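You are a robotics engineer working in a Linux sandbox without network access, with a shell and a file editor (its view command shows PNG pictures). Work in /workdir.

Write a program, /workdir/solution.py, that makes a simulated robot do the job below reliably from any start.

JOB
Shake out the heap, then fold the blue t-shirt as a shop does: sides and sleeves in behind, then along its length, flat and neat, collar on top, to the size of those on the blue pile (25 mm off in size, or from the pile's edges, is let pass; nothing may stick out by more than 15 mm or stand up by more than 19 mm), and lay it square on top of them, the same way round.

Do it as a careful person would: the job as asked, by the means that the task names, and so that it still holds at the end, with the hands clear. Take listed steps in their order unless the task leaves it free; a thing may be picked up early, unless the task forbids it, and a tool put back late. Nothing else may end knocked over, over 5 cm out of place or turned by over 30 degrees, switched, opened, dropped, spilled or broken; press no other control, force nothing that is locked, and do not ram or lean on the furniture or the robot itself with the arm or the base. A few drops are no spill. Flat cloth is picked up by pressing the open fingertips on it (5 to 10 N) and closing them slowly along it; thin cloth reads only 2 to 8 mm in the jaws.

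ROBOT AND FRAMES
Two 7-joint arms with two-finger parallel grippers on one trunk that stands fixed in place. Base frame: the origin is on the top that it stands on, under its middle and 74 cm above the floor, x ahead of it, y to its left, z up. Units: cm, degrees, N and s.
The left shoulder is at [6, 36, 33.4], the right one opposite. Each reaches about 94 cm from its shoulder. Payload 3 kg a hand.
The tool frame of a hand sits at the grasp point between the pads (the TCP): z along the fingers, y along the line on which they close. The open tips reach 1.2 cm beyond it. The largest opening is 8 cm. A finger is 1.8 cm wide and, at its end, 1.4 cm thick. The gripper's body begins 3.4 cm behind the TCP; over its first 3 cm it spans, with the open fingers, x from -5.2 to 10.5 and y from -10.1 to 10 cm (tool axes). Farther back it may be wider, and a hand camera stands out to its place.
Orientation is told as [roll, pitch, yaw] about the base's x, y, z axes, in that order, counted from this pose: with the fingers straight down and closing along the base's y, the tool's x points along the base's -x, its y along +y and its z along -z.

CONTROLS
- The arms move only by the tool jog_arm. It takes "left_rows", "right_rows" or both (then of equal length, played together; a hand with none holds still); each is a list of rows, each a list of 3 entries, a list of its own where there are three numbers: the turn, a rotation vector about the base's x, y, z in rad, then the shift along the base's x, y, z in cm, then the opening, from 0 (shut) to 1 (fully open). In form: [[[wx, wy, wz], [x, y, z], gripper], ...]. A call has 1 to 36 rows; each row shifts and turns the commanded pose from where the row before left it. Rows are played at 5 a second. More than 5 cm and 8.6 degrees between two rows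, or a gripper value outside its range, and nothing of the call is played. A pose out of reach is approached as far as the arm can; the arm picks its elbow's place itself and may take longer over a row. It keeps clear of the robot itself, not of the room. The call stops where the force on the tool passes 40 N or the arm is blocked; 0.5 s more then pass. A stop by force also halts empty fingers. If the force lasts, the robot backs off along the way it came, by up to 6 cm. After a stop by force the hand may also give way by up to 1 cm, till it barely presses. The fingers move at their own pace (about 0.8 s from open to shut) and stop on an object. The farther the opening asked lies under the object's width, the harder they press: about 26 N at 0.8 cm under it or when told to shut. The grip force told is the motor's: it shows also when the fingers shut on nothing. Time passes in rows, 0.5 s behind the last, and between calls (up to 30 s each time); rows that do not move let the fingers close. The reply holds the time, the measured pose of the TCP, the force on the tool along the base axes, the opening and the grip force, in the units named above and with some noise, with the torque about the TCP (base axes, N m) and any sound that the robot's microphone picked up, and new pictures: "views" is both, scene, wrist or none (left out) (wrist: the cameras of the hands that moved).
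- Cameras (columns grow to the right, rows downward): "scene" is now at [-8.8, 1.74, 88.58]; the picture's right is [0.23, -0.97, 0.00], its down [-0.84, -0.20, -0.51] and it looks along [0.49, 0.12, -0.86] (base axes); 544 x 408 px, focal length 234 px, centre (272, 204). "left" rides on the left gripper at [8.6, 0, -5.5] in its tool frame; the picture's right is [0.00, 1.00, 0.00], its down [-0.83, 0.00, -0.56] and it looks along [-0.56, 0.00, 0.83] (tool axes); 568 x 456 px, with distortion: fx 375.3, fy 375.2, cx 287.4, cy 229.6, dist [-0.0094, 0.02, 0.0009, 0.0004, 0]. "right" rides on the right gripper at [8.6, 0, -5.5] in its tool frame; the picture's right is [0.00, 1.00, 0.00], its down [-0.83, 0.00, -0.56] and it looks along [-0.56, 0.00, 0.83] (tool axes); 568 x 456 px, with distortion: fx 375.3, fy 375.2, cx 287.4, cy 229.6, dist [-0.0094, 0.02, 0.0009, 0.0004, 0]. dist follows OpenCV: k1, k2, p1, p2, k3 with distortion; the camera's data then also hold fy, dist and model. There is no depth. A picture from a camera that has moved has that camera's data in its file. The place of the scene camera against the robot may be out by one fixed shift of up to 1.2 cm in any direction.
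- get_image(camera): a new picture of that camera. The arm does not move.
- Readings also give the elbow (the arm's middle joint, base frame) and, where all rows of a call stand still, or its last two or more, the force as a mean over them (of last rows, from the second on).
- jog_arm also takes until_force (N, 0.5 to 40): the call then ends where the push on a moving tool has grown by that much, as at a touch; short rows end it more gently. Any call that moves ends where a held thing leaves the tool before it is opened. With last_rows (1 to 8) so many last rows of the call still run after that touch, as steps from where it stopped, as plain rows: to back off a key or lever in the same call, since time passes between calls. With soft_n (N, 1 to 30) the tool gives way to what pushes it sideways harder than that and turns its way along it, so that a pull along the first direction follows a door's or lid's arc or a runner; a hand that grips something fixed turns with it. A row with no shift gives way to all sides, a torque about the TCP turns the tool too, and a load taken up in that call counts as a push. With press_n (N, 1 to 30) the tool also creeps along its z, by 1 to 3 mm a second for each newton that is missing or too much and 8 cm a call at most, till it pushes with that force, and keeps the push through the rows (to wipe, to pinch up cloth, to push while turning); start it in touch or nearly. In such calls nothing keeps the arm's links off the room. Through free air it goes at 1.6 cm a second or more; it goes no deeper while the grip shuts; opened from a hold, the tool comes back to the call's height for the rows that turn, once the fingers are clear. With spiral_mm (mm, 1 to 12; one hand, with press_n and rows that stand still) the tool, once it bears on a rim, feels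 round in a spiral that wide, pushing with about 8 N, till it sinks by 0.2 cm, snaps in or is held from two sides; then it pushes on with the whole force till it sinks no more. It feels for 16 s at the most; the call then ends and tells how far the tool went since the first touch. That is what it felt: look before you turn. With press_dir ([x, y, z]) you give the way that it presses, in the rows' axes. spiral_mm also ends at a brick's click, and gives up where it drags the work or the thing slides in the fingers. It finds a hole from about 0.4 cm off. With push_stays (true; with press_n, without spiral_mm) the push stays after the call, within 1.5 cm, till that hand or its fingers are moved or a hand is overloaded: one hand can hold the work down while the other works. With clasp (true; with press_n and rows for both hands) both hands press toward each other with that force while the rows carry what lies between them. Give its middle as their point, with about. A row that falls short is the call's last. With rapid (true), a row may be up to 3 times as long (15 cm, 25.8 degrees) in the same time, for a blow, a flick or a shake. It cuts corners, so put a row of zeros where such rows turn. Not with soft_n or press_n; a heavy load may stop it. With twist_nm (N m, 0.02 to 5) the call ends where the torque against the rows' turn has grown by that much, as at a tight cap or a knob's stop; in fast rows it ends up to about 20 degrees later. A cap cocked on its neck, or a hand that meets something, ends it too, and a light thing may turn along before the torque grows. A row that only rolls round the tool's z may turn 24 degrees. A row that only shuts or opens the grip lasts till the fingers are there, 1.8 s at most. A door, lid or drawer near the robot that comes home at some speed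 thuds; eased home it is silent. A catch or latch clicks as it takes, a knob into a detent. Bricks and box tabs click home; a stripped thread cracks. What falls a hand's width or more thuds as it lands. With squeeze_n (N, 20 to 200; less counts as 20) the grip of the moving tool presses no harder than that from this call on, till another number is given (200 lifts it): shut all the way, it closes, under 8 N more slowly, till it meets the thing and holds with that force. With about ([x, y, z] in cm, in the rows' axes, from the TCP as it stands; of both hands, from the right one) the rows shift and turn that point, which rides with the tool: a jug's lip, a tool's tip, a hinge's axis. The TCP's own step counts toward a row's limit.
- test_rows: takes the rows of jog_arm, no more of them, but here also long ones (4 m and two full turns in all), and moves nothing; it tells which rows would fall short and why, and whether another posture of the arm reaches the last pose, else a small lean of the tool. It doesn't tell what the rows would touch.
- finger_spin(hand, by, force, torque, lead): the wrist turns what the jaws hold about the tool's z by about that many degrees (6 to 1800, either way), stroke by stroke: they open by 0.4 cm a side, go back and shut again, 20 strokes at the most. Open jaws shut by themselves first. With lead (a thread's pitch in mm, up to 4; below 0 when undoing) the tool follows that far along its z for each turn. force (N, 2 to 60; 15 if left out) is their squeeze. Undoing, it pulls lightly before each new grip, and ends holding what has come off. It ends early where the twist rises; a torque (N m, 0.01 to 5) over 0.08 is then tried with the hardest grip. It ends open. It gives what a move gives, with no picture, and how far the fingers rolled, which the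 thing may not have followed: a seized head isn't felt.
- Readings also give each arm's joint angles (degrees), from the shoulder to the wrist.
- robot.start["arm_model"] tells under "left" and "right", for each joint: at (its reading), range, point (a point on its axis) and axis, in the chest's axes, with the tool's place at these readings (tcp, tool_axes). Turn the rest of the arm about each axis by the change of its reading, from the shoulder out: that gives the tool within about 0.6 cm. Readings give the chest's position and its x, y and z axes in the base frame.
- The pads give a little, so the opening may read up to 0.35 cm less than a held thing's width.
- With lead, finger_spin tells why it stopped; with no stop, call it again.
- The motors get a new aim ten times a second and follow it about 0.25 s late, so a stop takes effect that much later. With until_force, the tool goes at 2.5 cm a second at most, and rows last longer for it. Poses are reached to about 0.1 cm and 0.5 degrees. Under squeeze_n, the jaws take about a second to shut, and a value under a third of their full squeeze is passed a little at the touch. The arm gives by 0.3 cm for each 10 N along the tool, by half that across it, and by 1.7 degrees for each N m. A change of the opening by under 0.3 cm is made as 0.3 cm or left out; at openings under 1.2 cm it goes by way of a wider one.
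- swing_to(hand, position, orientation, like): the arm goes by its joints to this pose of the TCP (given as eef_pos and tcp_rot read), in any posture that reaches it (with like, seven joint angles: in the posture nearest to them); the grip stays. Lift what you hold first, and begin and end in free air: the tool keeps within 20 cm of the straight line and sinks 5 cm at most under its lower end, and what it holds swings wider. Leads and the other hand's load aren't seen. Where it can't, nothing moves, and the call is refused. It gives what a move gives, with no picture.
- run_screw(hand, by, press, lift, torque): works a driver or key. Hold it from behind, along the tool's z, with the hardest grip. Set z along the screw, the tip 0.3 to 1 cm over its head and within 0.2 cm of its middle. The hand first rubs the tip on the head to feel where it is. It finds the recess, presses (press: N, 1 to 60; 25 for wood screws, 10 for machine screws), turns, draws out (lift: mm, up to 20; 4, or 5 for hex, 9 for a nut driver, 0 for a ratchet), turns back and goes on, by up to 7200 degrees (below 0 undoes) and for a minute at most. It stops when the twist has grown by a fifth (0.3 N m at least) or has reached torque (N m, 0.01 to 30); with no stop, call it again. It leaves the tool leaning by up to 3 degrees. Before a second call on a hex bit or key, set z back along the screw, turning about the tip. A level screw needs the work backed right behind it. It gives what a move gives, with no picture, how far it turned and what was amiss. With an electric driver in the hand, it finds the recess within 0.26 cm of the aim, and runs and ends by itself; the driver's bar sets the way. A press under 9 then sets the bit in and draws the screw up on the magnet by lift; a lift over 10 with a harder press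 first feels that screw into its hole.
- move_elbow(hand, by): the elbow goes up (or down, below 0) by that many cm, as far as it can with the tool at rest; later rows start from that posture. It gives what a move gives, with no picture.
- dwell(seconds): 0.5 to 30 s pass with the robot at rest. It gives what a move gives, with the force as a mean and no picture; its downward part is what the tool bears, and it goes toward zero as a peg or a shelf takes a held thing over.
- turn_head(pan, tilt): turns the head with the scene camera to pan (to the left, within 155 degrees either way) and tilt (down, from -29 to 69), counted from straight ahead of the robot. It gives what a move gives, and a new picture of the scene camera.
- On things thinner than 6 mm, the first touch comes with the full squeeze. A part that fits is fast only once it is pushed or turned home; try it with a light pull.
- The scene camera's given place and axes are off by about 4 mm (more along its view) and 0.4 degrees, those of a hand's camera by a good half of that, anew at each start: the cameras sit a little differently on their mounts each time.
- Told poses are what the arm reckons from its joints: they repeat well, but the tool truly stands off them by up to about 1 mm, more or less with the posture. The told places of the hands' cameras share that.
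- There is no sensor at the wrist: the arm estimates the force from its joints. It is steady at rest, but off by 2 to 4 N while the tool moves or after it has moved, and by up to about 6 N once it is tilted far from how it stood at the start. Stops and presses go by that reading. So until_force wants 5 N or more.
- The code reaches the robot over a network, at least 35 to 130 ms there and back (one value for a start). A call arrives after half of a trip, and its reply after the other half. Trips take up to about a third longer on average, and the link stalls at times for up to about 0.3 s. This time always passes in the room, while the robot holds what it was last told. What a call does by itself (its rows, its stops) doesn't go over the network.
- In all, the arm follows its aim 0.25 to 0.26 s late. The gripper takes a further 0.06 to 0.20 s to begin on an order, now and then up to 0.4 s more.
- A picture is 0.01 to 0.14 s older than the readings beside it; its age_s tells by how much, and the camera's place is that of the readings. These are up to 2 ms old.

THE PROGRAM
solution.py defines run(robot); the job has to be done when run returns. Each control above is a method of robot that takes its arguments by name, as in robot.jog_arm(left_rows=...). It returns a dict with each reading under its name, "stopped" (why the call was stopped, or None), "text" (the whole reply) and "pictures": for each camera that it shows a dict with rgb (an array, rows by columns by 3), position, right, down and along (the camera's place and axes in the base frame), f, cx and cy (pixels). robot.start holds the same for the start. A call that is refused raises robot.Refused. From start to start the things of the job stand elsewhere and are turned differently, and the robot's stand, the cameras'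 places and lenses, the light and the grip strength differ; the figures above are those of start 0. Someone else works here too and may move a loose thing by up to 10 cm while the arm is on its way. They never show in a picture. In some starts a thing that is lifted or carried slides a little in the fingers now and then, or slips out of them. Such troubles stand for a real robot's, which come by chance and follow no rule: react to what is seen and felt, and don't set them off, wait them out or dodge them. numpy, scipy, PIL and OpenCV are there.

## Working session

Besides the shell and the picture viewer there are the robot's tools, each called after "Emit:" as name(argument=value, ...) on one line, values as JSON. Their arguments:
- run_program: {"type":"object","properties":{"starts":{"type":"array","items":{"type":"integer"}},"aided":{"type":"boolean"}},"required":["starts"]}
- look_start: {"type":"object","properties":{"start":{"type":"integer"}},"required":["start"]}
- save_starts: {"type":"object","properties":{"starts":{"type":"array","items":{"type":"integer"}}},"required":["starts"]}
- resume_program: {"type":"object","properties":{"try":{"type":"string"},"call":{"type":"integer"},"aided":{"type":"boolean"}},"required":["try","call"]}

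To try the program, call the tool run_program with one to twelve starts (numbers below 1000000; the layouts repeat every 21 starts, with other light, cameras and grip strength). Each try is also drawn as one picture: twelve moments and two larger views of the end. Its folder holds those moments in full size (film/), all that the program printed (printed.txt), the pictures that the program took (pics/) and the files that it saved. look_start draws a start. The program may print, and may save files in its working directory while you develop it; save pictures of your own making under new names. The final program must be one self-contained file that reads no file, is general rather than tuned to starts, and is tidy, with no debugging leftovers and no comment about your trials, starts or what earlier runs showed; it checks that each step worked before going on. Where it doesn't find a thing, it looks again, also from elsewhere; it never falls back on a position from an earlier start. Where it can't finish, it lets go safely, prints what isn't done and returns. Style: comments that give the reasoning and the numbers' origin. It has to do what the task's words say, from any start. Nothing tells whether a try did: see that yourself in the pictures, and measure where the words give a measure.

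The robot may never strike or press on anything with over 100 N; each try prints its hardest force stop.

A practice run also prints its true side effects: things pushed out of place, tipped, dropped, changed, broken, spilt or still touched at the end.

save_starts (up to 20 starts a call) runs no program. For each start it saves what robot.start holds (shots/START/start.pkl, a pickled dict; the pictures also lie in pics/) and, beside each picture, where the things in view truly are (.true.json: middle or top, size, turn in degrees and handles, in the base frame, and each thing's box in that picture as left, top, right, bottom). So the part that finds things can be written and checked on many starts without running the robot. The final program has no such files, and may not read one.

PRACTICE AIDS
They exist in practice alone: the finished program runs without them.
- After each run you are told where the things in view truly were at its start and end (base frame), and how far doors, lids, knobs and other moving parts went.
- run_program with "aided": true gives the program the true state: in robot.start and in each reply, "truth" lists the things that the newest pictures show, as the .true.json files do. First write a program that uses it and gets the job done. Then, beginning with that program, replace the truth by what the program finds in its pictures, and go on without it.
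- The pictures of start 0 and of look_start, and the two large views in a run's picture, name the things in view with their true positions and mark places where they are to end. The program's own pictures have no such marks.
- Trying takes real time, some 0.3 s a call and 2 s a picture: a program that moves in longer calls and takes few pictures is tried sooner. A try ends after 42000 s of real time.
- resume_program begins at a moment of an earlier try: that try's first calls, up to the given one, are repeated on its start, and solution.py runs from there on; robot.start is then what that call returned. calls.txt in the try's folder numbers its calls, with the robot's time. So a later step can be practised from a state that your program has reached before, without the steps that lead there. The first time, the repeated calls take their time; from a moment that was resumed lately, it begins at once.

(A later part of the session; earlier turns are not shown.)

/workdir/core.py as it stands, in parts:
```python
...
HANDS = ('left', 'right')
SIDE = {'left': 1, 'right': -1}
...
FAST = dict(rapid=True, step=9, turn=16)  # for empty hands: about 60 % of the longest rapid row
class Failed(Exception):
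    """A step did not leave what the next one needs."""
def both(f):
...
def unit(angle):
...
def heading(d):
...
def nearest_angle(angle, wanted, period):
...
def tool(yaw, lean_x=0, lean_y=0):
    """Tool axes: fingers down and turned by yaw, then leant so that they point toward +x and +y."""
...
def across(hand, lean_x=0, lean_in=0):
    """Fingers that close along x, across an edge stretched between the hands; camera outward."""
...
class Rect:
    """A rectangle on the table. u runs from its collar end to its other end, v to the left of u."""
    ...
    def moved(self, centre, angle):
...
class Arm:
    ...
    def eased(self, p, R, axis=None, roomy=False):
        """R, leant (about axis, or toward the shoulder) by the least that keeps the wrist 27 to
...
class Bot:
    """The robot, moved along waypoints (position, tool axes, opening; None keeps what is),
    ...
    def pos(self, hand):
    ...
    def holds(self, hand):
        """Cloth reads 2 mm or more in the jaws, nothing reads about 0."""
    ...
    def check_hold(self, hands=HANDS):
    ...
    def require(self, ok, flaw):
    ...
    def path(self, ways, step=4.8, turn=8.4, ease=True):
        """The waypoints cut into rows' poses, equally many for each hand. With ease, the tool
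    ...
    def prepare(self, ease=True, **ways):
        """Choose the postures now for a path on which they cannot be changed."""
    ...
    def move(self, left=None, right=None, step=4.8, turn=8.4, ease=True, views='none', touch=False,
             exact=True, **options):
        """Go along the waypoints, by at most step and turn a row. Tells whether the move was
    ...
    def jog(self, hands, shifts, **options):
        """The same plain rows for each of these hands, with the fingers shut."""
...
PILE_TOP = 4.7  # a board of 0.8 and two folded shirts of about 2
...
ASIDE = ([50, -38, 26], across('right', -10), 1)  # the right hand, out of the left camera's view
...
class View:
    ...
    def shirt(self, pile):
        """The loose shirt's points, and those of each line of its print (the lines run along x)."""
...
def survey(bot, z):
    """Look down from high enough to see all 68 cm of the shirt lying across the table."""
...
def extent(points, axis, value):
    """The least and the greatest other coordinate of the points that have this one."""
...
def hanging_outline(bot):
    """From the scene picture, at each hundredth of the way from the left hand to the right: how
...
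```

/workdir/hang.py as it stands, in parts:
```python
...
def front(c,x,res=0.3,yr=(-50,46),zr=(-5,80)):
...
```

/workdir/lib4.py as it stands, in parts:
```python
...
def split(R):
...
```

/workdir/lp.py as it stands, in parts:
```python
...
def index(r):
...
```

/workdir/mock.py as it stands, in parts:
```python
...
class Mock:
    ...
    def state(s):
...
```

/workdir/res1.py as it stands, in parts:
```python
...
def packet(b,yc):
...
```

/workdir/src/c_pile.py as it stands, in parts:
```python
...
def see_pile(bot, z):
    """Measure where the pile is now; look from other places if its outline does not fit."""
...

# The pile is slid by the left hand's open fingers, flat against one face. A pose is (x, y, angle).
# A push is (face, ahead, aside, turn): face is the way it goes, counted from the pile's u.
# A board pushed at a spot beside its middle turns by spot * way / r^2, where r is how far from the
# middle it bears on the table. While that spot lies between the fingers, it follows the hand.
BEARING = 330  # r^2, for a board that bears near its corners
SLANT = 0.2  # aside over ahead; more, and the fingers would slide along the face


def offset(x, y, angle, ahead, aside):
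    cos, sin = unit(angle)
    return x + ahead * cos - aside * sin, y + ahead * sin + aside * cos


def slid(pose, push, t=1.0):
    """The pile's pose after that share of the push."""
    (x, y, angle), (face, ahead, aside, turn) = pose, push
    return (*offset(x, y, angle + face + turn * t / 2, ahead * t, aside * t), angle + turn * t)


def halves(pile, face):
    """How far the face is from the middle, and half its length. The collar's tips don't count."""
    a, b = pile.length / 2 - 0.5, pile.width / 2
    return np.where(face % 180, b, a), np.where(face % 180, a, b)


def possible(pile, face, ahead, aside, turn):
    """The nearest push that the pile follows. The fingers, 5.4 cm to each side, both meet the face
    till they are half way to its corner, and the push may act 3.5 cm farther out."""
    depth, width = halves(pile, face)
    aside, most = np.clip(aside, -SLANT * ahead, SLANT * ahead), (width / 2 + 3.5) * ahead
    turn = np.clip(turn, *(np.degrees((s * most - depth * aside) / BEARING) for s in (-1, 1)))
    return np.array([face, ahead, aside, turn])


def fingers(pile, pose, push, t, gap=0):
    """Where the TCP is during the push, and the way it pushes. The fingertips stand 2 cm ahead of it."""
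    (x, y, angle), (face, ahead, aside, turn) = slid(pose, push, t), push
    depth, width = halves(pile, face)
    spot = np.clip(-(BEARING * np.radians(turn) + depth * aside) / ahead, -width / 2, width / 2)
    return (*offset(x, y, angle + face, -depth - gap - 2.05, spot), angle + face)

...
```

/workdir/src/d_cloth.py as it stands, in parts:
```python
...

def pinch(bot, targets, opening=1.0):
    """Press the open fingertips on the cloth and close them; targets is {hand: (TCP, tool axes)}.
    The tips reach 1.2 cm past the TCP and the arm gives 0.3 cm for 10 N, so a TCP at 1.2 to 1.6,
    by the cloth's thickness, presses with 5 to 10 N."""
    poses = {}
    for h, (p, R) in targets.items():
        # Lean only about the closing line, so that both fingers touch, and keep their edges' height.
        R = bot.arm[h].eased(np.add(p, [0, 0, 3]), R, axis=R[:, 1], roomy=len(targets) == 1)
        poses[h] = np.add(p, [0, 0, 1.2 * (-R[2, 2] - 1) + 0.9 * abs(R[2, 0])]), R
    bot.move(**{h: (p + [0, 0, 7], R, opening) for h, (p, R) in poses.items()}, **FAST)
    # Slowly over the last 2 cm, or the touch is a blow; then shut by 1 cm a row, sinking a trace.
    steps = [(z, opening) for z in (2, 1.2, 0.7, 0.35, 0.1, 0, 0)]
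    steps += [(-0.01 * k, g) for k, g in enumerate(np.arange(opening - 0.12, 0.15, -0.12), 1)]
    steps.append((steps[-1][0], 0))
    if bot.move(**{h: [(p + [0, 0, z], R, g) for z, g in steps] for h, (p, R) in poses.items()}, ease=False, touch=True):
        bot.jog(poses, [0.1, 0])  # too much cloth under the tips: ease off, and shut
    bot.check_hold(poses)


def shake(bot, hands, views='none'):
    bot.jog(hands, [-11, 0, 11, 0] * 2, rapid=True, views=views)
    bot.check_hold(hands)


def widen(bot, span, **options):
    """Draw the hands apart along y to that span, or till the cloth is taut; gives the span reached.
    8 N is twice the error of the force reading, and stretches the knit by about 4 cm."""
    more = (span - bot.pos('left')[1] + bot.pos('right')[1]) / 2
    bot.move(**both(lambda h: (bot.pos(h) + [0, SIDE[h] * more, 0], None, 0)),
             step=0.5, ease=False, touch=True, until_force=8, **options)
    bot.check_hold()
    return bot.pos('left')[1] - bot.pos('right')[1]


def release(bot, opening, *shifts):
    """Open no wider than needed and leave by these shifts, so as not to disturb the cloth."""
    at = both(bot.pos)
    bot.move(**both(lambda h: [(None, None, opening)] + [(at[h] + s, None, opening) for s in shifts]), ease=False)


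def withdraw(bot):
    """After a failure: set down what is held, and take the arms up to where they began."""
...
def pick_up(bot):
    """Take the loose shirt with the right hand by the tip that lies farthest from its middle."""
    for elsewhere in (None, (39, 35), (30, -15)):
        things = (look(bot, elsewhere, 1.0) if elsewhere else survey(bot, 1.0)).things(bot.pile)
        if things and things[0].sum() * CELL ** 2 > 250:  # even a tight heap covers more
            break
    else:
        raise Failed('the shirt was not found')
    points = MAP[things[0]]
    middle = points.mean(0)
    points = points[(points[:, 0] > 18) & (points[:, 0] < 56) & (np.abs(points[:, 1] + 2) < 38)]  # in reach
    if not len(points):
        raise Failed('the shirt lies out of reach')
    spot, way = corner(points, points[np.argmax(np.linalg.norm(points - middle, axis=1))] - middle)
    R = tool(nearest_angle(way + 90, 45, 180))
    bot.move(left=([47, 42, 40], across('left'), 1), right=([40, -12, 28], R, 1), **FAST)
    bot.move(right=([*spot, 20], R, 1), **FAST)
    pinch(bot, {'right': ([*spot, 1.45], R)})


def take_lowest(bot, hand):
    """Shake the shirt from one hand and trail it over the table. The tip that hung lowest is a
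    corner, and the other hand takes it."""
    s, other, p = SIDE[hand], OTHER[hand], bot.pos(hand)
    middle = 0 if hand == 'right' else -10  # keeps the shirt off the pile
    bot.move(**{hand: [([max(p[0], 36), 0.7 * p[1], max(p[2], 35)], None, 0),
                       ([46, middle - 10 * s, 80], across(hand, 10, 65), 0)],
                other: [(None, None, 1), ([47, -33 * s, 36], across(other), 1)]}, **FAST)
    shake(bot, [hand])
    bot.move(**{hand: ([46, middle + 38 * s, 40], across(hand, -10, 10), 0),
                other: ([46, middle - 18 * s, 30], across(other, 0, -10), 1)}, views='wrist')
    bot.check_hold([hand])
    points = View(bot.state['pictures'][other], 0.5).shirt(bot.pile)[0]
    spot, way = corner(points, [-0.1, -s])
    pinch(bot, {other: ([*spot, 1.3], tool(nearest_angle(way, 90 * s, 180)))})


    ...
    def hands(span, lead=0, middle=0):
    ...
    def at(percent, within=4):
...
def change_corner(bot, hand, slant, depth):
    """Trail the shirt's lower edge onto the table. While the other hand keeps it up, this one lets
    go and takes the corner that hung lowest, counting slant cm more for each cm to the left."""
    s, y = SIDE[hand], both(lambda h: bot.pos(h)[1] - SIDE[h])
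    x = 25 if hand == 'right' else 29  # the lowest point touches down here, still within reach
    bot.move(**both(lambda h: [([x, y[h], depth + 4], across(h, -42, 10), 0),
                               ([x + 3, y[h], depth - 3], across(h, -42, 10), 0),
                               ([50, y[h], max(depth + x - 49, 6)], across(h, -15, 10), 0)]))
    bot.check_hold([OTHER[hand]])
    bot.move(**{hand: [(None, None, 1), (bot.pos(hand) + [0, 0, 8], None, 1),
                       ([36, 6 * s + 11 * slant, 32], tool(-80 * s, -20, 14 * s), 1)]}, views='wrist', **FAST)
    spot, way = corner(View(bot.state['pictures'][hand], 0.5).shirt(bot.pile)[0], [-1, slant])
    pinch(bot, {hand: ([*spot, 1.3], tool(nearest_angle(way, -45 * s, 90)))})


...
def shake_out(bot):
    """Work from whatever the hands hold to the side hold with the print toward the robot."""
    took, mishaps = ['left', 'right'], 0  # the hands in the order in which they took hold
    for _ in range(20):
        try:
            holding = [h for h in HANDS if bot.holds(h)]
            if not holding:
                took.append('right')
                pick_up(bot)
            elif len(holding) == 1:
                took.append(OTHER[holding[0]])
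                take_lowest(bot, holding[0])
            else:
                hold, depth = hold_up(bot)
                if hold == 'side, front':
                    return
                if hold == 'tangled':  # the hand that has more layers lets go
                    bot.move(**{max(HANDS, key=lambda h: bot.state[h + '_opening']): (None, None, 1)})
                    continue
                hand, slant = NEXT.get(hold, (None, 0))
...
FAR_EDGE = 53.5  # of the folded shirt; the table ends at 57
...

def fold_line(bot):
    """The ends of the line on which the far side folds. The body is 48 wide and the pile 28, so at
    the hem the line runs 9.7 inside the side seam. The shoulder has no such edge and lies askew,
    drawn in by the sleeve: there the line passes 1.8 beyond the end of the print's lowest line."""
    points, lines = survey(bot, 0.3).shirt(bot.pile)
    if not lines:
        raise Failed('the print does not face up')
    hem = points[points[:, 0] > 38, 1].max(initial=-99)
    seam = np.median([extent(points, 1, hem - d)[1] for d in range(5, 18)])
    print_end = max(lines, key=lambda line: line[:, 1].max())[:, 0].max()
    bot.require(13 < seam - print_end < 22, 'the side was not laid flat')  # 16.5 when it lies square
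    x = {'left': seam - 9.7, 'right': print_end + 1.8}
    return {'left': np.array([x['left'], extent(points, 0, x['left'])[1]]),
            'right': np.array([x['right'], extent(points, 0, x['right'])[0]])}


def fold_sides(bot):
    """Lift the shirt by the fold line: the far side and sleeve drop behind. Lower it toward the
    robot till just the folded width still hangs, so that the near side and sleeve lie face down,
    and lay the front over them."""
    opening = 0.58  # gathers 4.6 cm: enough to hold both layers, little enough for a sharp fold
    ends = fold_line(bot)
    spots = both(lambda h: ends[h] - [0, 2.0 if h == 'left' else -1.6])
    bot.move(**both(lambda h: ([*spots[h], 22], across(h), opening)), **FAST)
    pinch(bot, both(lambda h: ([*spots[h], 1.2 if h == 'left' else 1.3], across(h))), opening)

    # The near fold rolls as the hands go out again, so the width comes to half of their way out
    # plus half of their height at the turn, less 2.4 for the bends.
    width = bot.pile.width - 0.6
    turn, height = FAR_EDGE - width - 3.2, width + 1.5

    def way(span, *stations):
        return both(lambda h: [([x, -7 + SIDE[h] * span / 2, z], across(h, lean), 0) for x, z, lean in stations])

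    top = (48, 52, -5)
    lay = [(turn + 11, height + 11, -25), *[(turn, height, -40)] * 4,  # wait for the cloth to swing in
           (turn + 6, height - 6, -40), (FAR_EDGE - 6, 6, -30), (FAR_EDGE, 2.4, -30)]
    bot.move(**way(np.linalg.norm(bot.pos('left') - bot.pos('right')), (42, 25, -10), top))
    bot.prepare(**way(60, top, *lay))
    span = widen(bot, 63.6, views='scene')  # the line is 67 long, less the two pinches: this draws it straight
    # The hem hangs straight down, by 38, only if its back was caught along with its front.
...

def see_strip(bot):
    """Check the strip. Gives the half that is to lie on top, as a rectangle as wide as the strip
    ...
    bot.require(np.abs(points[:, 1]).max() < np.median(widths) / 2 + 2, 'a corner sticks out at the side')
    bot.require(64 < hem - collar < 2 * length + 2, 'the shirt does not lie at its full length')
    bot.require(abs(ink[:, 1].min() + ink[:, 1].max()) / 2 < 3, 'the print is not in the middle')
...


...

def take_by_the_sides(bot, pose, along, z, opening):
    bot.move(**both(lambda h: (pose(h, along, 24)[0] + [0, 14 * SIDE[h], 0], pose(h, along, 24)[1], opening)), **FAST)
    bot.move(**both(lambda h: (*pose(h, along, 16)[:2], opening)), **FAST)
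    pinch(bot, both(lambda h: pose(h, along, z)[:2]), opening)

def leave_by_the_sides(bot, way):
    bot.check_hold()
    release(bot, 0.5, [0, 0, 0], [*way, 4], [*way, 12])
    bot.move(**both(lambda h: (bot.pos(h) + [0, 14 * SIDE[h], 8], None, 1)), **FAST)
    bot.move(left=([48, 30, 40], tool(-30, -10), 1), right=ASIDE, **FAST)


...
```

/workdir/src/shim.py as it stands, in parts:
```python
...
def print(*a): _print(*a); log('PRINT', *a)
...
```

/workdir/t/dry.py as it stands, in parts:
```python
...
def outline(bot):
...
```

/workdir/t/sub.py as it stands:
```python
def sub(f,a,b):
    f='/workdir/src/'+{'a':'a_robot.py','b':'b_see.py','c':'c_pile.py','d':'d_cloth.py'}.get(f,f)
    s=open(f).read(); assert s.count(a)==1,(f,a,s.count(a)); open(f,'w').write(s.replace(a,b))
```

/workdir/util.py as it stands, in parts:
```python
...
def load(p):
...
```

View /tmp/m.png

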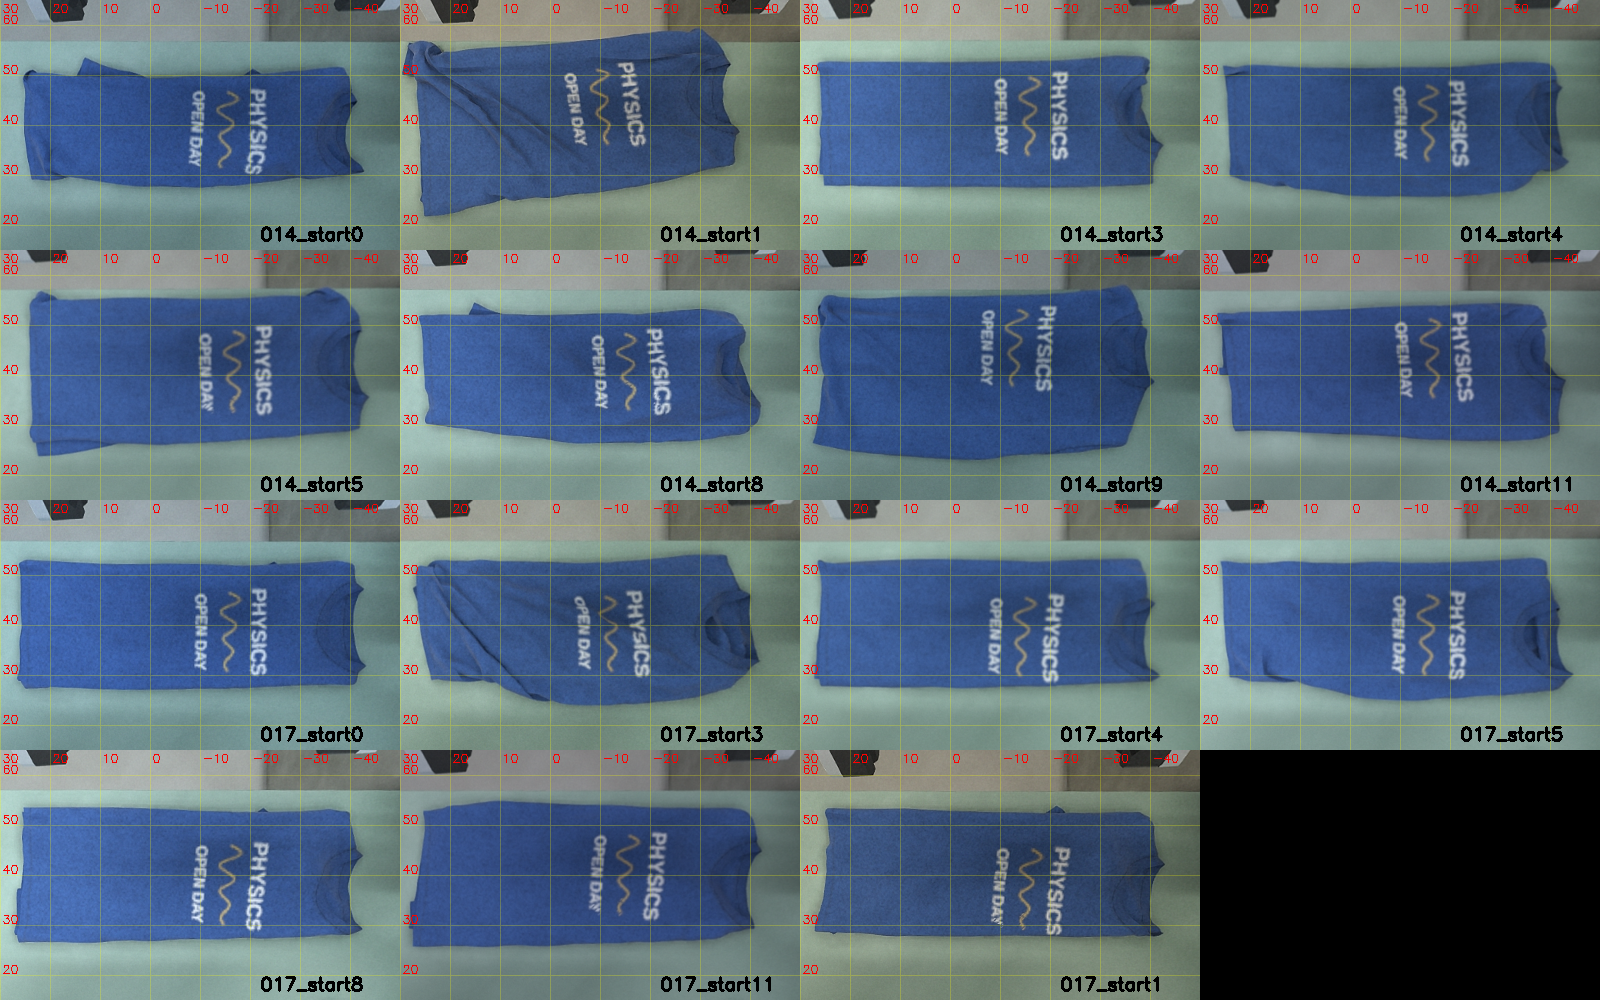

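```bash
cd /workdir; cp -r src src_019; cd t; cat > e1.py <<'E'
from sub import sub
# ---- pinches
sub('d','''    poses = {}
    for h, (p, R) in targets.items():
        # Lean only about the closing line, so that both fingers touch, and keep their edges' height.
        R = bot.arm[h].eased(np.add(p, [0, 0, 3]), R, axis=R[:, 1], roomy=len(targets) == 1)
''','''    poses = {}
    for h, (p, R) in targets.items():
        # Lean only about the closing line, so that both fingers touch, and keep their edges' height.
        R = bot.arm[h].eased(np.add(p, [0, 0, 3]), R, axis=R[:, 1], roomy=roomy)
''')
sub('d','def pinch(bot, targets, opening=1.0):','def pinch(bot, targets, opening, roomy=False):')
sub('d','''ease off, and shut
    bot.check_hold(poses)
''','''ease off, and shut


def pinch_corner(bot, hand, p, R):
    pinch(bot, {hand: (p, R)}, 1.0, roomy=True)
    bot.check_hold([hand])


def pinch_through(bot, targets, opening, least, inward=(0, 0, 0)):
    """Pinch with both hands. A hand that reads less than it should has caught only the upper
    layers: it tries again with a wider bite, shifted by inward. Gives the number of shifts."""
    shifts = both(lambda h: 0)
    for _ in range(3):
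        pinch(bot, targets, opening)
        bot.jog(targets, [0.8, 0, 0, 0])  # the reading settles only once the tips are off the table
        targets = {h: (np.add(p, np.multiply(inward, SIDE[h])), R) for h, (p, R) in targets.items()
                   if bot.state[h + '_opening'] < least[h]}
        if not targets or max(shifts.values()) == 2:
            break
        bot.move(**{h: [(None, None, opening), (None, None, opening)] for h in targets})
        shifts.update({h: shifts[h] + 1 for h in targets})
        opening = min(opening + 0.22, 1)
    bot.check_hold()
    return sum(shifts.values())
''')
sub('d',"pinch(bot, {'right': ([*spot, 1.45], R)})","pinch_corner(bot, 'right', [*spot, 1.45], R)")
sub('d',"pinch(bot, {other: ([*spot, 1.3], tool(nearest_angle(way, 90 * s, 180)))})","pinch_corner(bot, other, [*spot, 1.3], tool(nearest_angle(way, 90 * s, 180)))")
sub('d',"pinch(bot, {hand: ([*spot, 1.3], tool(nearest_angle(way, -45 * s, 90)))})","pinch_corner(bot, hand, [*spot, 1.3], tool(nearest_angle(way, -45 * s, 90)))")
# ---- shake out
sub('d','''    took, mishaps = ['left', 'right'], 0  # the hands in the order in which they took hold
''','''    took, mishaps = [], 0  # the hands in the order in which they took hold
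    if all(bot.holds(h) for h in HANDS):  # a grip left from a failed fold is not at a corner
        bot.move(left=(None, None, 1))
''')
sub('d',"if hold == 'side, front':","if hold == 'side, front' and len(set(took)) == 2:")
# ---- fold line
s=open('/workdir/src/d_cloth.py').read()
a=s.index('def fold_line'); b=s.index('def see_strip')
s=s[:a]+'''def fold_line(bot):
    """The ends of the line on which the far side folds. The body is 48 wide and the pile 28, so at
    the hem the line runs 9.7 inside the side seam. The shoulder has no such edge and lies askew:
    there the line passes 22.3 from the sleeve's outer corner, along the shoulder's outline."""
    points, lines = survey(bot, 0.3).shirt(bot.pile)
    if not lines:
        raise Failed('the print does not face up')
    hem = points[points[:, 0] > 38, 1].max(initial=-99)
    seam = np.median([extent(points, 1, hem - d)[1] for d in range(5, 18)])
    cuff = points[np.argmax(points @ [1, -0.3])]
    ring = points[np.abs(np.linalg.norm(points - cuff, axis=1) - 22.3) < 0.3]
    bot.require(seam > 49 and cuff[0] > 53 and cuff[1] < hem - 42, 'the side was not laid flat')
    return {'left': np.array([seam - 9.7, extent(points, 0, seam - 9.7)[1]]), 'right': ring[ring[:, 1].argmin()]}


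def fold_sides(bot):
    """Lift the shirt by the fold line: the far side and sleeve drop behind. Lower it toward the
    robot till just the folded width still hangs, so that the near side and sleeve lie face down,
    and lay the front over them."""
    opening = 0.58  # gathers 4.6 cm: enough to hold both layers, little enough for a sharp fold
    ends = fold_line(bot)
    # At the hem, the back may end short of the front. Both together read 3 mm or more, one 2.5.
    spots = {'left': [*ends['left'] - [0, 3], 1.2], 'right': [*ends['right'] + [0, 1.6], 1.3]}
    bot.move(**both(lambda h: ([*spots[h][:2], 22], across(h), opening)), **FAST)
    shifts = pinch_through(bot, both(lambda h: (spots[h], across(h))), opening, {'left': 0.27, 'right': 0.13}, (0, -1.5, 0))

    # The near fold's bend takes up 0.8 of the way out, and the fold's top is inside the jaws.
    near, hanging = FAR_EDGE - bot.pile.width - 0.8, bot.pile.width + 0.4

    def way(span, *stations):
        return both(lambda h: [([x, -7 + SIDE[h] * span / 2, z], across(h, lean), 0) for x, z, lean in stations])

    top = (near + 23, 52, -5)
    lay = [(near + 9, hanging + 11, -25), (near - 2, hanging, -40), (near + 4, hanging - 6, -40),
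           (near + hanging - 6, 6, -30), (near + hanging, 2.4, -30)]
    bot.move(**way(np.linalg.norm(bot.pos('left') - bot.pos('right')), (42, 25, -10), top))
    bot.prepare(**way(60, top, *lay))
    span = widen(bot, 63.4 - 1.5 * shifts, views='scene')  # the line's 68, less the ends beyond the pinches
    # The hem hangs straight down, by 38, only if its back was caught along with its front.
    bot.require(np.median(hanging_outline(bot)[0][2:7]) > 30, 'the hem was not caught by both layers')
    bot.move(**way(span - 0.7, *lay))
    bot.check_hold()
    release(bot, 0.35, [2.5, 0, 0.3], [5, 0, 1.5], [5, 0, 12])


'''+s[b:]
open('/workdir/src/d_cloth.py','w').write(s)
sub('d','bot.require(64 < hem - collar','bot.require(62 < hem - collar')
sub('d','''def take_by_the_sides(bot, pose, along, z, opening):
''','''def take_by_the_sides(bot, pose, along, z, opening):
    """Here the shirt is four to six layers thick, which read 5 mm or more."""
''')
sub('d',"    pinch(bot, both(lambda h: pose(h, along, z)[:2]), opening)","    pinch_through(bot, both(lambda h: pose(h, along, z)[:2]), opening, both(lambda h: 0.45))")
sub('d','''    release(bot, 0.5, [0, 0, 0], [*way, 4], [*way, 12])
    bot.move(**both(lambda h: (bot.pos(h) + [0, 14 * SIDE[h], 8], None, 1)), **FAST)
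    bot.move(left=([48, 30, 40], tool(-30, -10), 1), right=ASIDE, **FAST)
''','''    try:
        release(bot, 0.5, [0, 0, 0], [*way, 4], [*way, 9])
        bot.move(**both(lambda h: (bot.pos(h) + [0, 14 * SIDE[h], 9], None, 1)), **FAST)
        bot.move(left=([48, 30, 40], tool(-30, -10), 1), right=ASIDE, **FAST)
    except Failed:  # the arms were in each other's way; the shirt is none the worse for it
        withdraw(bot)
''')
# ---- pile
s=open('/workdir/src/c_pile.py').read()
a=s.index('# The pile is slid by')
s=s[:a]+'''# The pile is slid by the left hand's open fingers, flat against one face. A pose is (x, y, angle).
# A push is (face, ahead, aside, turn): face is the way it goes, counted from the pile's u.
# A board pushed at a spot beside its middle turns by spot * way / r^2, where r is how far from the
# middle it bears on the table. While that spot lies between the fingers, it follows the hand.
BEARING = 260  # r^2: between 150 for a board that bears all over and 450 for one on its corners
SLANT = 0.2  # aside over ahead; more, and the fingers would slide along the face
END_TURN = 1.35  # degrees a cm; the shirts overhang the board's ends, and sharper turns twist them on it


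def offset(x, y, angle, ahead, aside):
    cos, sin = unit(angle)
    return x + ahead * cos - aside * sin, y + ahead * sin + aside * cos


def slid(pose, push, t=1.0):
    """The pile's pose after that share of the push."""
    (x, y, angle), (face, ahead, aside, turn) = pose, push
    return (*offset(x, y, angle + face + turn * t / 2, ahead * t, aside * t), angle + turn * t)


def halves(pile, face):
    """How far from the middle the fingers meet a face, and half the face's length. They meet the
    collar end between the collar's tips, and the folded end at its bulge."""
    a, b = pile.length / 2, pile.width / 2
    return np.where(face % 180, b, np.where(face % 360, a + 0.9, a - 0.4)), np.where(face % 180, a - 0.5, b)


def possible(pile, face, ahead, aside, turn):
    """The nearest push that the pile follows. The fingers, 5.4 cm to each side, both meet the face
    till they are half way to its corner, and the push may act 3.5 cm farther out."""
    depth, width = halves(pile, face)
    aside, most = np.clip(aside, -SLANT * ahead, SLANT * ahead), (width / 2 + 3.5) * ahead
    turn = np.clip(turn, *(np.degrees((s * most - depth * aside) / BEARING) for s in (-1, 1)))
    turn = np.where(face % 180, turn, np.clip(turn, -END_TURN * ahead, END_TURN * ahead))
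    return np.array([face, ahead, aside, turn])


def fingers(pile, pose, push, t, gap=0):
    """Where the TCP is during the push, and the way it pushes. The fingertips stand 2 cm ahead of it."""
    (x, y, angle), (face, ahead, aside, turn) = slid(pose, push, t), push
    depth, width = halves(pile, face)
    spot = np.clip(-(BEARING * np.radians(turn) + depth * aside) / ahead, -width / 2, width / 2)
    return (*offset(x, y, angle + face, -depth - gap - 2, spot), angle + face)


def clear(bot, pose, push, least_y):
    """Whether the pile has room for the push, and the arm can do it."""
    pile, (foot_x, foot_y), ok = bot.pile, bot.arm['left'].shoulder[:2], True

    def room(x, y, angle):
        """The middle keeps 10 cm inside the far edge and within reach, and the edges left of least_y
        and off the left arm's foot, which is 9.5 cm in radius."""
        along, aside = offset(0, 0, -angle, foot_x - x, foot_y - y)
        foot = np.hypot(np.maximum(abs(along) - pile.length / 2, 0), np.maximum(abs(aside) - pile.width / 2, 0))
        cos, sin = abs(unit(angle))
        right = y - sin * pile.length / 2 - cos * pile.width / 2
        return np.minimum.reduce([47 - x, 68 - y, right - least_y, foot - 10.8])

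    needed = min(0, room(*pile.centre, pile.angle) - 0.2)
    for t in np.linspace(0, 1, 6):
        x, y, way = fingers(pile, pose, push, t)
        wrist = np.hypot(*offset(x - foot_x, y - foot_y, way, -13, 0))
        outward = abs(nearest_angle(way - heading((x - foot_x, y - foot_y)), 0, 360)) < 50  # twists the forearm
        ok = ok & (27 < wrist) & (wrist < 70) & ~outward & (y > least_y + 10) & (room(*slid(pose, push, t)) > needed)
    x, y, _ = slid(pose, push)
    return ok & ((x > 33) | (y > 45))  # close before the arm's foot, the hand could not get behind it again


def miss(pose, goal):
    """How far a pose is off, in cm; 3 degrees shift the pile's corners by about 1 cm."""
    return np.sqrt((pose[0] - goal.centre[0]) ** 2 + (pose[1] - goal.centre[1]) ** 2 + (pose[2] - goal.angle) ** 2 / 9)


def next_push(bot, goal, least_y, care):
    """Try all series of up to four pushes, the last aimed at the goal and the others from a fixed
    choice, and give the first push of the best series; None where it is best to leave the pile be.
    A push costs 1, a little more if it is long or, as the last, turns sharply. Each cm left over
    costs care, and no push is counted on to come nearer than 0.8 cm."""
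    pile = bot.pile
    face, ahead, slant, bend = (a.ravel() for a in np.meshgrid(
        (0, 90, 180, 270), (2, 4, 7, 10, 13, 17, 21, 26, 32, 39), (-0.17, 0, 0.17), (-2.6, -1.3, 0, 1.3, 2.6)))
    choice = np.unique(possible(pile, face, ahead, slant * ahead, bend * ahead), axis=1)
    poses, cost, first = np.r_[pile.centre, pile.angle][:, None], np.ones(1), None
    least, best = care * miss(poses, goal)[0], None
    for number in range(1, 5):
        x, y, angle = poses
        way, middle = goal.centre[:, None] - [x, y], (angle + goal.angle) / 2
        face = 90 * np.round((heading(way) - middle) / 90)
        ahead, aside = offset(0, 0, -middle - face, *way)
        last = possible(pile, face, np.maximum(ahead, 0.3), aside, goal.angle - angle)
        total = cost + (last[1] + 10 * abs(last[3]) / last[1]) / 60 + care * np.maximum(miss(slid(poses, last), goal), 0.8)
        total[~clear(bot, poses, last, least_y)] = np.inf
        if total.min(initial=np.inf) < least:
            least, best = total.min(), (last if first is None else first)[:, total.argmin()]
        if number == 4 or least < number + 1 + 0.8 * care:  # no longer series can be better
            break
        i, k = np.nonzero(clear(bot, poses[:, :, None], choice[:, None], least_y))
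        first = choice[:, k] if first is None else first[:, i]
        poses, cost = np.array(slid(poses[:, i], choice[:, k])), cost[i] + 1 + choice[1, k] / 60
        order = np.argsort(cost)  # of the ways to the same 1.5 cm and 4 degrees, keep the cheapest
        keep = order[np.unique(np.round(poses[:, order].T / [1.5, 1.5, 4]) @ [1e6, 1e3, 1], return_index=True)[1]]
        poses, cost, first = poses[:, keep], cost[keep], first[:, keep]
    return best


def slide_pile(bot, push):
    pile, foot = bot.pile, bot.arm['left'].shoulder[:2]
    pose = (*pile.centre, pile.angle)

    def hand(t, gap, z):
        # Leant by 38 degrees, the gripper's body stays off the shirts, and at z = 1.7 the fingertips
        # bear on the board. Higher up, the hand stands out from the shoulder so as not to fold the arm.
        *p, way = fingers(pile, pose, push, t, gap)
        wrist = p - 13 * unit(way) - foot
        out = max(0, 23 + 0.7 * z - np.linalg.norm(wrist))
        return np.r_[p + out * unit(heading(p - foot)), z], tool(way - 182, *38 * unit(way)), 1

    slide = [hand(t, 0, 1.7) for t in np.linspace(0, 1, 9)]
    away = [hand(1, 2.5, 2), hand(1, 3.5, 10), hand(1, 3.5, 17)]
    bot.move(left=hand(0, 4, 17), ease=False, **FAST)
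    bot.prepare(ease=False, left=[hand(0, 3.5, 1.7)] + slide + away)
    for gap in (3.5, 7):  # a corner of the board may stand out from under the shirts
        bot.move(left=hand(0, gap, 8), ease=False)
        if not bot.move(left=hand(0, gap, 1.7), ease=False, step=1, touch=True, until_force=10):
            break
    else:
        raise Failed('something lies where the fingers should go down')
    for t, part in ((0.5, slide), (1, away)):  # half way is the best guess if the push is cut short
        *centre, angle = slid(pose, push, t)
        bot.pile = pile.moved(centre, angle)
        bot.move(left=part, ease=False, step=1.5 if part is slide else 4.8)


def steer(bot, goal, least_y, z, care):
    """Push and look till another push is not worth while. Gives how far the pile is off then.
    Each push shifts the shirts a little on their board, so the later ones must gain more."""
    mishaps = 0
    for pushes in range(10):
        push = next_push(bot, goal, least_y, care if pushes < 6 else min(care, 1))
        if push is None or mishaps > 2:
            break
        try:
            slide_pile(bot, push)
        except Failed as why:
            print('A push went wrong:', why)
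            withdraw(bot)
            mishaps += 1
        see_pile(bot, z)
    return miss((*bot.pile.centre, bot.pile.angle), goal)


def fetch_pile(bot, packet):
    """Bring the pile in line with the folded shirt, collar end toward it; the shirt follows the
    hands, so a few cm do not matter. The gap of 9 cm leaves room for the hands, and for the shirt's
    lower half to straighten before it meets the pile. Much nearer than x = 40, the right arm
    would meet the left one over the pile."""
    see_pile(bot, PILE_TOP)
    bot.home = bot.pile
    x, y = packet.at(packet.length / 2, 0)
    goal = bot.pile.moved((np.clip(x, 42, 44), y + 9 + bot.pile.length / 2), 90)
    if steer(bot, goal, y + 3, PILE_TOP, care=0.7) > 6:
        raise Failed('the pile could not be brought to the shirt')


def return_pile(bot, z):
    if steer(bot, bot.home, -12, z, care=2) > 3.5:  # the board may be 1.5 cm farther off than the shirts
        raise Failed('the pile is not back in its place')
    bot.home = None
'''
open('/workdir/src/c_pile.py','w').write(s)
E
python3 e1.py; cd ..; ./mk; cd t; python3 plan.py 0 2>&1 | cut -c1-120 | head -120
```

```text
(35.3, 59.9, 1.2)
     [90.   4.   0.  10.4] -> Rect(34.9 63.9 a=11.6)
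     [270.   13.    0.   33.8] -> Rect(41.1 52.5 a=45.4)
     [270.    7.    0.    9.1] -> Rect(46.4 47.9 a=54.5)
     [-180.    25.5    3.5   34.5] -> Rect(41.8 22.6 a=89.0)
   back
     [  0.   21.    3.6 -27.3] -> Rect(43.6 43.8 a=61.7)
     [ 90.   17.    0.  -44.2] -> Rect(32.8 56.9 a=17.5)
     [270.    7.    1.2 -18.2] -> Rect(35.0 50.2 a=-0.7)
     [90.   9.7 -0.3  1.9] -> Rect(35.3 59.9 a=1.2)
   cpu 13.5 t=112
(35.1, 62.1, 4.9)
     [90.   4.   0.   5.2] -> Rect(34.6 66.1 a=10.1)
     [270.   17.    0.   44.2] -> Rect(43.6 51.7 a=54.3)
     [-180.    28.2    5.6   35.7] -> Rect(40.4 23.1 a=90.0)
   back
     [  0.   17.   -2.9 -22.1] -> Rect(46.5 39.2 a=67.9)
     [ 90.   21.    0.  -54.6] -> Rect(32.8 55.1 a=13.3)
     [270.    4.    0.7 -10.4] -> Rect(34.0 51.3 a=2.9)
     [90.  10.7 -1.8  2. ] -> Rect(35.1 62.1 a=4.9)
   cpu 13.6 t=93
(34.9, 48.6, -1.1)
     [90.  13.  -2.2 33.8] -> Rect(33.5 61.7 a=32.7)
     [270.   17.    0.   22.1] -> Rect(45.2 49.4 a=54.8)
     [-180.    26.6    5.    35.2] -> Rect(42.0 22.5 a=90.0)
   back
     [  0.   21.    3.6 -28.4] -> Rect(43.7 43.8 a=61.6)
     [ 90.   17.    0.  -44.2] -> Rect(32.9 56.9 a=17.4)
     [-90.    8.5   0.8 -18.5] -> Rect(34.9 48.6 a=-1.1)
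   cpu 10.8 t=89
(32.6, 62.5, -12.3)
     [270.   10.    1.7  21.4] -> Rect(34.0 52.5 a=9.1)
     [90.  10.  -1.7 26. ] -> Rect(31.8 62.4 a=35.1)
     [270.   17.    0.   22.1] -> Rect(44.1 50.6 a=57.2)
     [-180.    27.5    5.5   32.8] -> Rect(41.6 22.7 a=90.0)
   back
     [  0.   21.    3.6 -27.3] -> Rect(43.1 43.9 a=62.7)
     [ 90.   21.   -3.6 -44.9] -> Rect(32.3 62.2 a=17.8)
     [180.   26.   -4.4 -33.8] -> Rect(6.2 66.3 a=-16.0)
   t=106 left [-17.  70.  17.] q [-111   11  -21  130   23   75   16] min x -23 min y 21 q4 154 WALL 
   t=109 left [-16.  70.   8.] q [-112   23  -19  131   29   65    9] min x -23 min y 50 q4 131 WALL 
   t=110 left [-16.  70.   2.] q [-113   32  -16  128   34   60    5] min x -22 min y 54 q4 130 WALL 
   t=112 left [13. 64.  2.] q [-95  18   8 158  74  37   6] min x -21 min y 53 q4 158 WALL 
     [ 0.  26.5  2.8  3.7] -> Rect(32.6 62.5 a=-12.3)
   cpu 23.0 t=122
(35.3, 51.7, 1.7)
     [90.  13.  -2.2 33.8] -> Rect(33.2 64.7 a=35.5)
     [270.   17.   -2.9  22.1] -> Rect(43.6 50.9 a=57.6)
     [-180.    27.7    5.5   32.4] -> Rect(41.2 22.8 a=90.0)
   back
     [  0.   21.    0.  -27.3] -> Rect(46.1 43.2 a=62.7)
     [ 90.   21.   -3.6 -44.9] -> Rect(35.3 61.5 a=17.8)
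     [-90.    9.7  -1.7 -16.1] -> Rect(35.3 51.7 a=1.7)
   cpu 10.0 t=90
(33.6, 56.4, -5.6)
     [90.  10.  -1.7 26. ] -> Rect(34.0 66.5 a=20.4)
     [270.   10.   -1.7  26. ] -> Rect(38.1 57.3 a=46.4)
     [270.   10.   -1.7  13. ] -> Rect(45.0 49.9 a=59.4)
     [-180.    27.2    4.3   30.6] -> Rect(42.0 22.5 a=90.0)
   back
     [  0.   21.    3.6 -28.4] -> Rect(43.7 43.8 a=61.6)
     [ 90.   21.   -3.6 -44.9] -> Rect(33.2 62.3 a=16.7)
     [270.    7.    1.2 -18.2] -> Rect(35.3 55.5 a=-1.5)
     [180.    1.7  -0.3  -2.3] -> Rect(33.6 56.0 a=-3.8)
   cpu 11.4 t=114
(32.2, 59.8, 14.2)
     [90.   7.   0.  18.2] -> Rect(29.4 66.2 a=32.4)
     [270.   21.    0.   27.3] -> Rect(44.6 51.7 a=59.7)
     [-180.    28.8    5.1   30.3] -> Rect(42.0 22.5 a=90.0)
   back
     [  0.   21.    0.  -27.3] -> Rect(47.0 42.9 a=62.7)
     [ 90.   17.    2.9 -44.2] -> Rect(33.7 54.0 a=18.5)
     [90.   6.  -0.2 -4.3] -> Rect(32.2 59.8 a=14.2)
   cpu 4.5 t=85
(33, 49, -10)
     [90.  17.  -2.9 44.2] -> Rect(32.3 66.2 a=34.2)
     [270.   21.   -3.6  27.3] -> Rect(45.4 49.5 a=61.5)
     [-180.    27.     3.3   28.5] -> Rect(42.0 22.5 a=90.0)
   back
     [  0.   21.    0.  -27.3] -> Rect(47.0 42.9 a=62.7)
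     [ 90.   21.   -3.6 -44.9] -> Rect(36.1 61.3 a=17.8)
     [270.    4.   -0.7  -5.2] -> Rect(36.5 57.2 a=12.6)
     [-90.    8.2  -1.6 -16.7] -> Rect(35.5 49.0 a=-4.2)
   cpu 31.0 t=98
(35, 49, 14)
     [90.  17.   0.  44.2] -> Rect(25.0 62.7 a=58.2)
     [270.   26.   -4.4   0. ] -> Rect(44.8 45.3 a=58.2)
     [-180.    22.6    3.6   30.5] -> Rect(41.8 22.6 a=88.7)
   back
     [  0.   21.    3.6 -27.3] -> Rect(43.7 43.8 a=61.4)
     [ 90.   17.    0.  -44.2] -> Rect(32.9 56.9 a=17.2)
     [-90.    8.2  -0.1  -3.2] -> Rect(35.0 49.0 a=14.0)
   cpu 6.5 t=91
```

```bash
cd /workdir/t; python3 - <<'E'
from sub import sub
sub('c','np.minimum.reduce([47 - x, 68 - y,','np.minimum.reduce([47 - x, x - 27, 68 - y,')
E
cd ..; ./mk; cd t; cat > plan2.py <<'E'
import sys,time,pickle; sys.path.insert(0,'/workdir')
import numpy as np, core
from core import *
from mock import Mock
from multiprocessing import Pool
np.set_printoptions(precision=1,suppress=True,linewidth=200)
Rect.__repr__=lambda s:'Rect(%.1f %.1f a=%.1f)'%(*s.centre,s.angle)
H=[(35.3,59.9,1.2),(35.1,62.1,4.9),(34.9,48.6,-1.1),(32.6,62.5,-12.3),(35.3,51.7,1.7),(33.6,56.4,-5.6),(32.2,59.8,14.2),(33,49,-10),(35,49,14),(32,63,-14)]
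def one(a):
    h,seed=a; rng=np.random.default_rng(seed); P=[]
    def see(bot,z): bot.move(left=([bot.pile.centre[0]+9,bot.pile.centre[1],45],tool(0,-34),1),right=ASIDE,exact=False,**FAST)
    def sl(bot,push):
        _s(bot,push); p=bot.pile; n=0.5+abs(push[3])/40 if seed else 0
        bot.pile=p.moved(p.centre+rng.normal(0,n*0.8,2),p.angle+rng.normal(0,3*n)); P.append('%d'%(push[0]%360))
    core.see_pile=see; core.slide_pile=sl
    m=Mock(pickle.load(open('/workdir/shots/0/start.pkl','rb')),True); b=Bot(m); b.pile=Rect(h[:2],h[2],35.2,27.5)
    t=time.process_time()
    try:
        fetch_pile(b,Rect((41.3,-19.7),92,31.3,26.8)); P.append(str(b.pile)); return_pile(b,6.5)
    except Failed as e: P.append('FAIL %s'%e)
    return '%s %s | %s miss %.1f cpu %.0f'%(h,' '.join(P),b.pile,miss((*b.pile.centre,b.pile.angle),Rect(h[:2],h[2])),time.process_time()-t)
_s=core.slide_pile
if __name__=='__main__':
    with Pool(4) as p:
        for r in p.imap(one,[(h,s) for h in H for s in range(3)]): print(r)
E
nproc; OMP_NUM_THREADS=1 python3 plan2.py 2>&1 | cut -c1-170
```

```text
2
(35.3, 59.9, 1.2) 90 270 270 180 Rect(41.8 22.6 a=89.0) 0 90 270 90 | Rect(35.3 59.9 a=1.2) miss 0.0 cpu 11
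(35.3, 59.9, 1.2) 90 270 270 180 Rect(42.3 22.6 a=92.1) 0 90 270 90 | Rect(35.2 60.4 a=2.7) miss 0.7 cpu 11
(35.3, 59.9, 1.2) 90 270 270 180 Rect(40.5 23.8 a=88.8) 0 90 270 90 | Rect(35.4 60.0 a=1.9) miss 0.3 cpu 14
(35.1, 62.1, 4.9) 90 270 180 Rect(40.4 23.1 a=90.0) 0 90 270 90 | Rect(35.1 62.1 a=4.9) miss 0.0 cpu 10
(35.1, 62.1, 4.9) 90 270 270 180 Rect(42.2 22.6 a=92.0) 0 90 270 90 | Rect(35.0 62.7 a=6.6) miss 0.8 cpu 11
(35.1, 62.1, 4.9) 90 270 270 180 Rect(40.8 23.7 a=88.8) 0 90 270 90 | Rect(35.3 62.4 a=6.4) miss 0.6 cpu 10
(34.9, 48.6, -1.1) 90 270 180 Rect(42.0 22.5 a=90.0) 0 90 270 | Rect(34.9 48.6 a=-1.1) miss 0.0 cpu 9
(34.9, 48.6, -1.1) 90 270 180 Rect(39.9 23.6 a=91.4) 0 90 270 90 | Rect(34.8 48.5 a=-1.1) miss 0.2 cpu 9
(34.9, 48.6, -1.1) 90 270 180 Rect(40.2 23.8 a=91.1) 0 90 270 | Rect(34.9 49.1 a=-1.7) miss 0.6 cpu 8
(32.6, 62.5, -12.3) 270 90 270 180 Rect(41.6 22.7 a=90.0) 0 90 270 90 180 | Rect(32.5 62.0 a=-12.3) miss 0.5 cpu 16
(32.6, 62.5, -12.3) 270 90 270 180 Rect(41.6 22.7 a=92.0) 0 90 270 90 180 180 0 | Rect(33.4 61.8 a=-12.9) miss 1.1 cpu 18
(32.6, 62.5, -12.3) 270 90 270 180 Rect(40.2 23.8 a=88.9) 0 90 270 90 90 270 90 180 | Rect(32.9 62.6 a=-11.9) miss 0.3 cpu 20
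(35.3, 51.7, 1.7) 90 270 180 Rect(41.2 22.8 a=90.0) 0 90 270 | Rect(35.3 51.7 a=1.7) miss 0.0 cpu 8
(35.3, 51.7, 1.7) 90 270 180 Rect(40.8 23.3 a=91.4) 0 90 270 | Rect(35.7 51.7 a=0.9) miss 0.5 cpu 9
(35.3, 51.7, 1.7) 90 270 270 180 Rect(41.4 23.5 a=88.8) 0 90 270 | Rect(34.9 50.9 a=4.1) miss 1.2 cpu 9
(33.6, 56.4, -5.6) 90 270 270 180 Rect(41.6 22.6 a=88.2) 0 90 270 | Rect(32.7 56.2 a=-5.2) miss 0.9 cpu 9
(33.6, 56.4, -5.6) 90 270 270 180 Rect(42.3 22.6 a=92.1) 0 90 90 270 | Rect(33.4 57.3 a=-2.9) miss 1.3 cpu 9
(33.6, 56.4, -5.6) 90 270 270 270 180 Rect(41.2 21.8 a=91.8) 0 90 90 270 0 180 | Rect(33.9 56.2 a=-3.9) miss 0.7 cpu 13
(32.2, 59.8, 14.2) 90 270 180 Rect(42.0 22.5 a=90.0) 0 90 90 | Rect(32.2 59.8 a=14.2) miss 0.0 cpu 4
(32.2, 59.8, 14.2) 90 270 180 Rect(41.5 23.1 a=91.3) 0 90 90 | Rect(32.5 59.8 a=13.7) miss 0.3 cpu 4
(32.2, 59.8, 14.2) 90 270 180 Rect(40.5 23.6 a=91.0) 0 90 90 90 | Rect(31.6 59.3 a=15.5) miss 0.9 cpu 4
(33, 49, -10) 90 270 180 Rect(42.0 22.5 a=90.0) 0 90 90 270 FAIL the pile is not back in its place | Rect(35.7 49.1 a=-2.8) miss 3.6 cpu 25
(33, 49, -10) 90 270 180 Rect(41.5 23.1 a=91.2) 0 90 270 270 270 FAIL the pile is not back in its place | Rect(35.1 49.5 a=-1.5) miss 3.6 cpu 27
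(33, 49, -10) 90 270 270 180 Rect(41.6 23.3 a=89.1) 0 0 270 90 90 270 270 270 FAIL the pile is not back in its place | Rect(36.6 48.9 a=-1.7) miss 4.5 cpu 38
(35, 49, 14) 90 270 180 Rect(41.1 22.8 a=90.0) 0 90 270 | Rect(35.6 49.2 a=14.0) miss 0.6 cpu 4
(35, 49, 14) 90 270 180 Rect(41.3 23.2 a=91.4) 0 90 270 | Rect(34.5 48.8 a=13.6) miss 0.6 cpu 4
(35, 49, 14) 90 270 180 Rect(41.7 23.3 a=91.1) 0 90 270 | Rect(34.9 49.3 a=12.8) miss 0.5 cpu 4
(32, 63, -14) 270 90 270 180 Rect(41.2 22.8 a=90.0) 0 90 270 90 180 | Rect(32.0 63.0 a=-14.0) miss 0.0 cpu 17
(32, 63, -14) 270 90 270 180 Rect(42.3 22.6 a=92.1) 0 90 270 90 180 180 0 | Rect(32.8 62.2 a=-14.6) miss 1.1 cpu 18
(32, 63, -14) 270 90 270 180 Rect(41.4 23.5 a=88.8) 180 0 90 270 90 90 180 | Rect(32.5 63.0 a=-11.2) miss 1.1 cpu 24
```

```bash
cd /workdir; ls shots; python3 - <<'E'
import json,glob
for s in sorted(int(p.split('/')[1]) for p in glob.glob('shots/*')):
    for f in sorted(glob.glob('shots/%d/pics/*scene.true.json'%s))[:1]:
        T=json.load(open(f)); T=T if isinstance(T,list) else T.get('things',T)
        print(s,[(t['name'][:6],t.get('centre'),t.get('yaw')) for t in T if 'folded' in t['name'] or 'board' in t['name']])
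E
grep -c "x - 27" src/c_pile.py
```

```text
0
1
10
11
12
13
14
15
16
17
18
19
2
3
4
5
6
7
8
9
0 []
1 []
2 []
3 []
4 []
5 []
6 []
7 []
8 []
9 []
10 []
11 []
12 []
13 []
14 []
15 []
16 []
17 []
18 []
19 []
1
```

```bash
cd /workdir; ls shots/0 shots/0/pics; head -c 1500 shots/0/pics/*scene*.true.json
```

```text
shots/0:
pics
start.pkl

shots/0/pics:
000_left.json
000_left.png
000_left.true.json
000_right.json
000_right.png
000_right.true.json
000_scene.json
000_scene.png
000_scene.true.json
{"time_s": 0.0, "things": [{"name": "blue t-shirt", "centre": [43.8, 10.8, 4.4], "corners": [[50.8, 19.9, 0.3], [29.2, 17.4, 0.7], [36.6, -0.1, 1.0], [51.3, 4.5, 6.1]], "top_z": 14.4, "own_corners": [[42.9, 20.2, 0.4], [45.6, 9.8, 0.2], [31.2, 18.9, 1.2], [49.7, 17.7, 0.1]], "lies_open": 0.12, "neck": [40.6, -0.1, 0.5], "box": [253, 171, 305, 227]}]}
```

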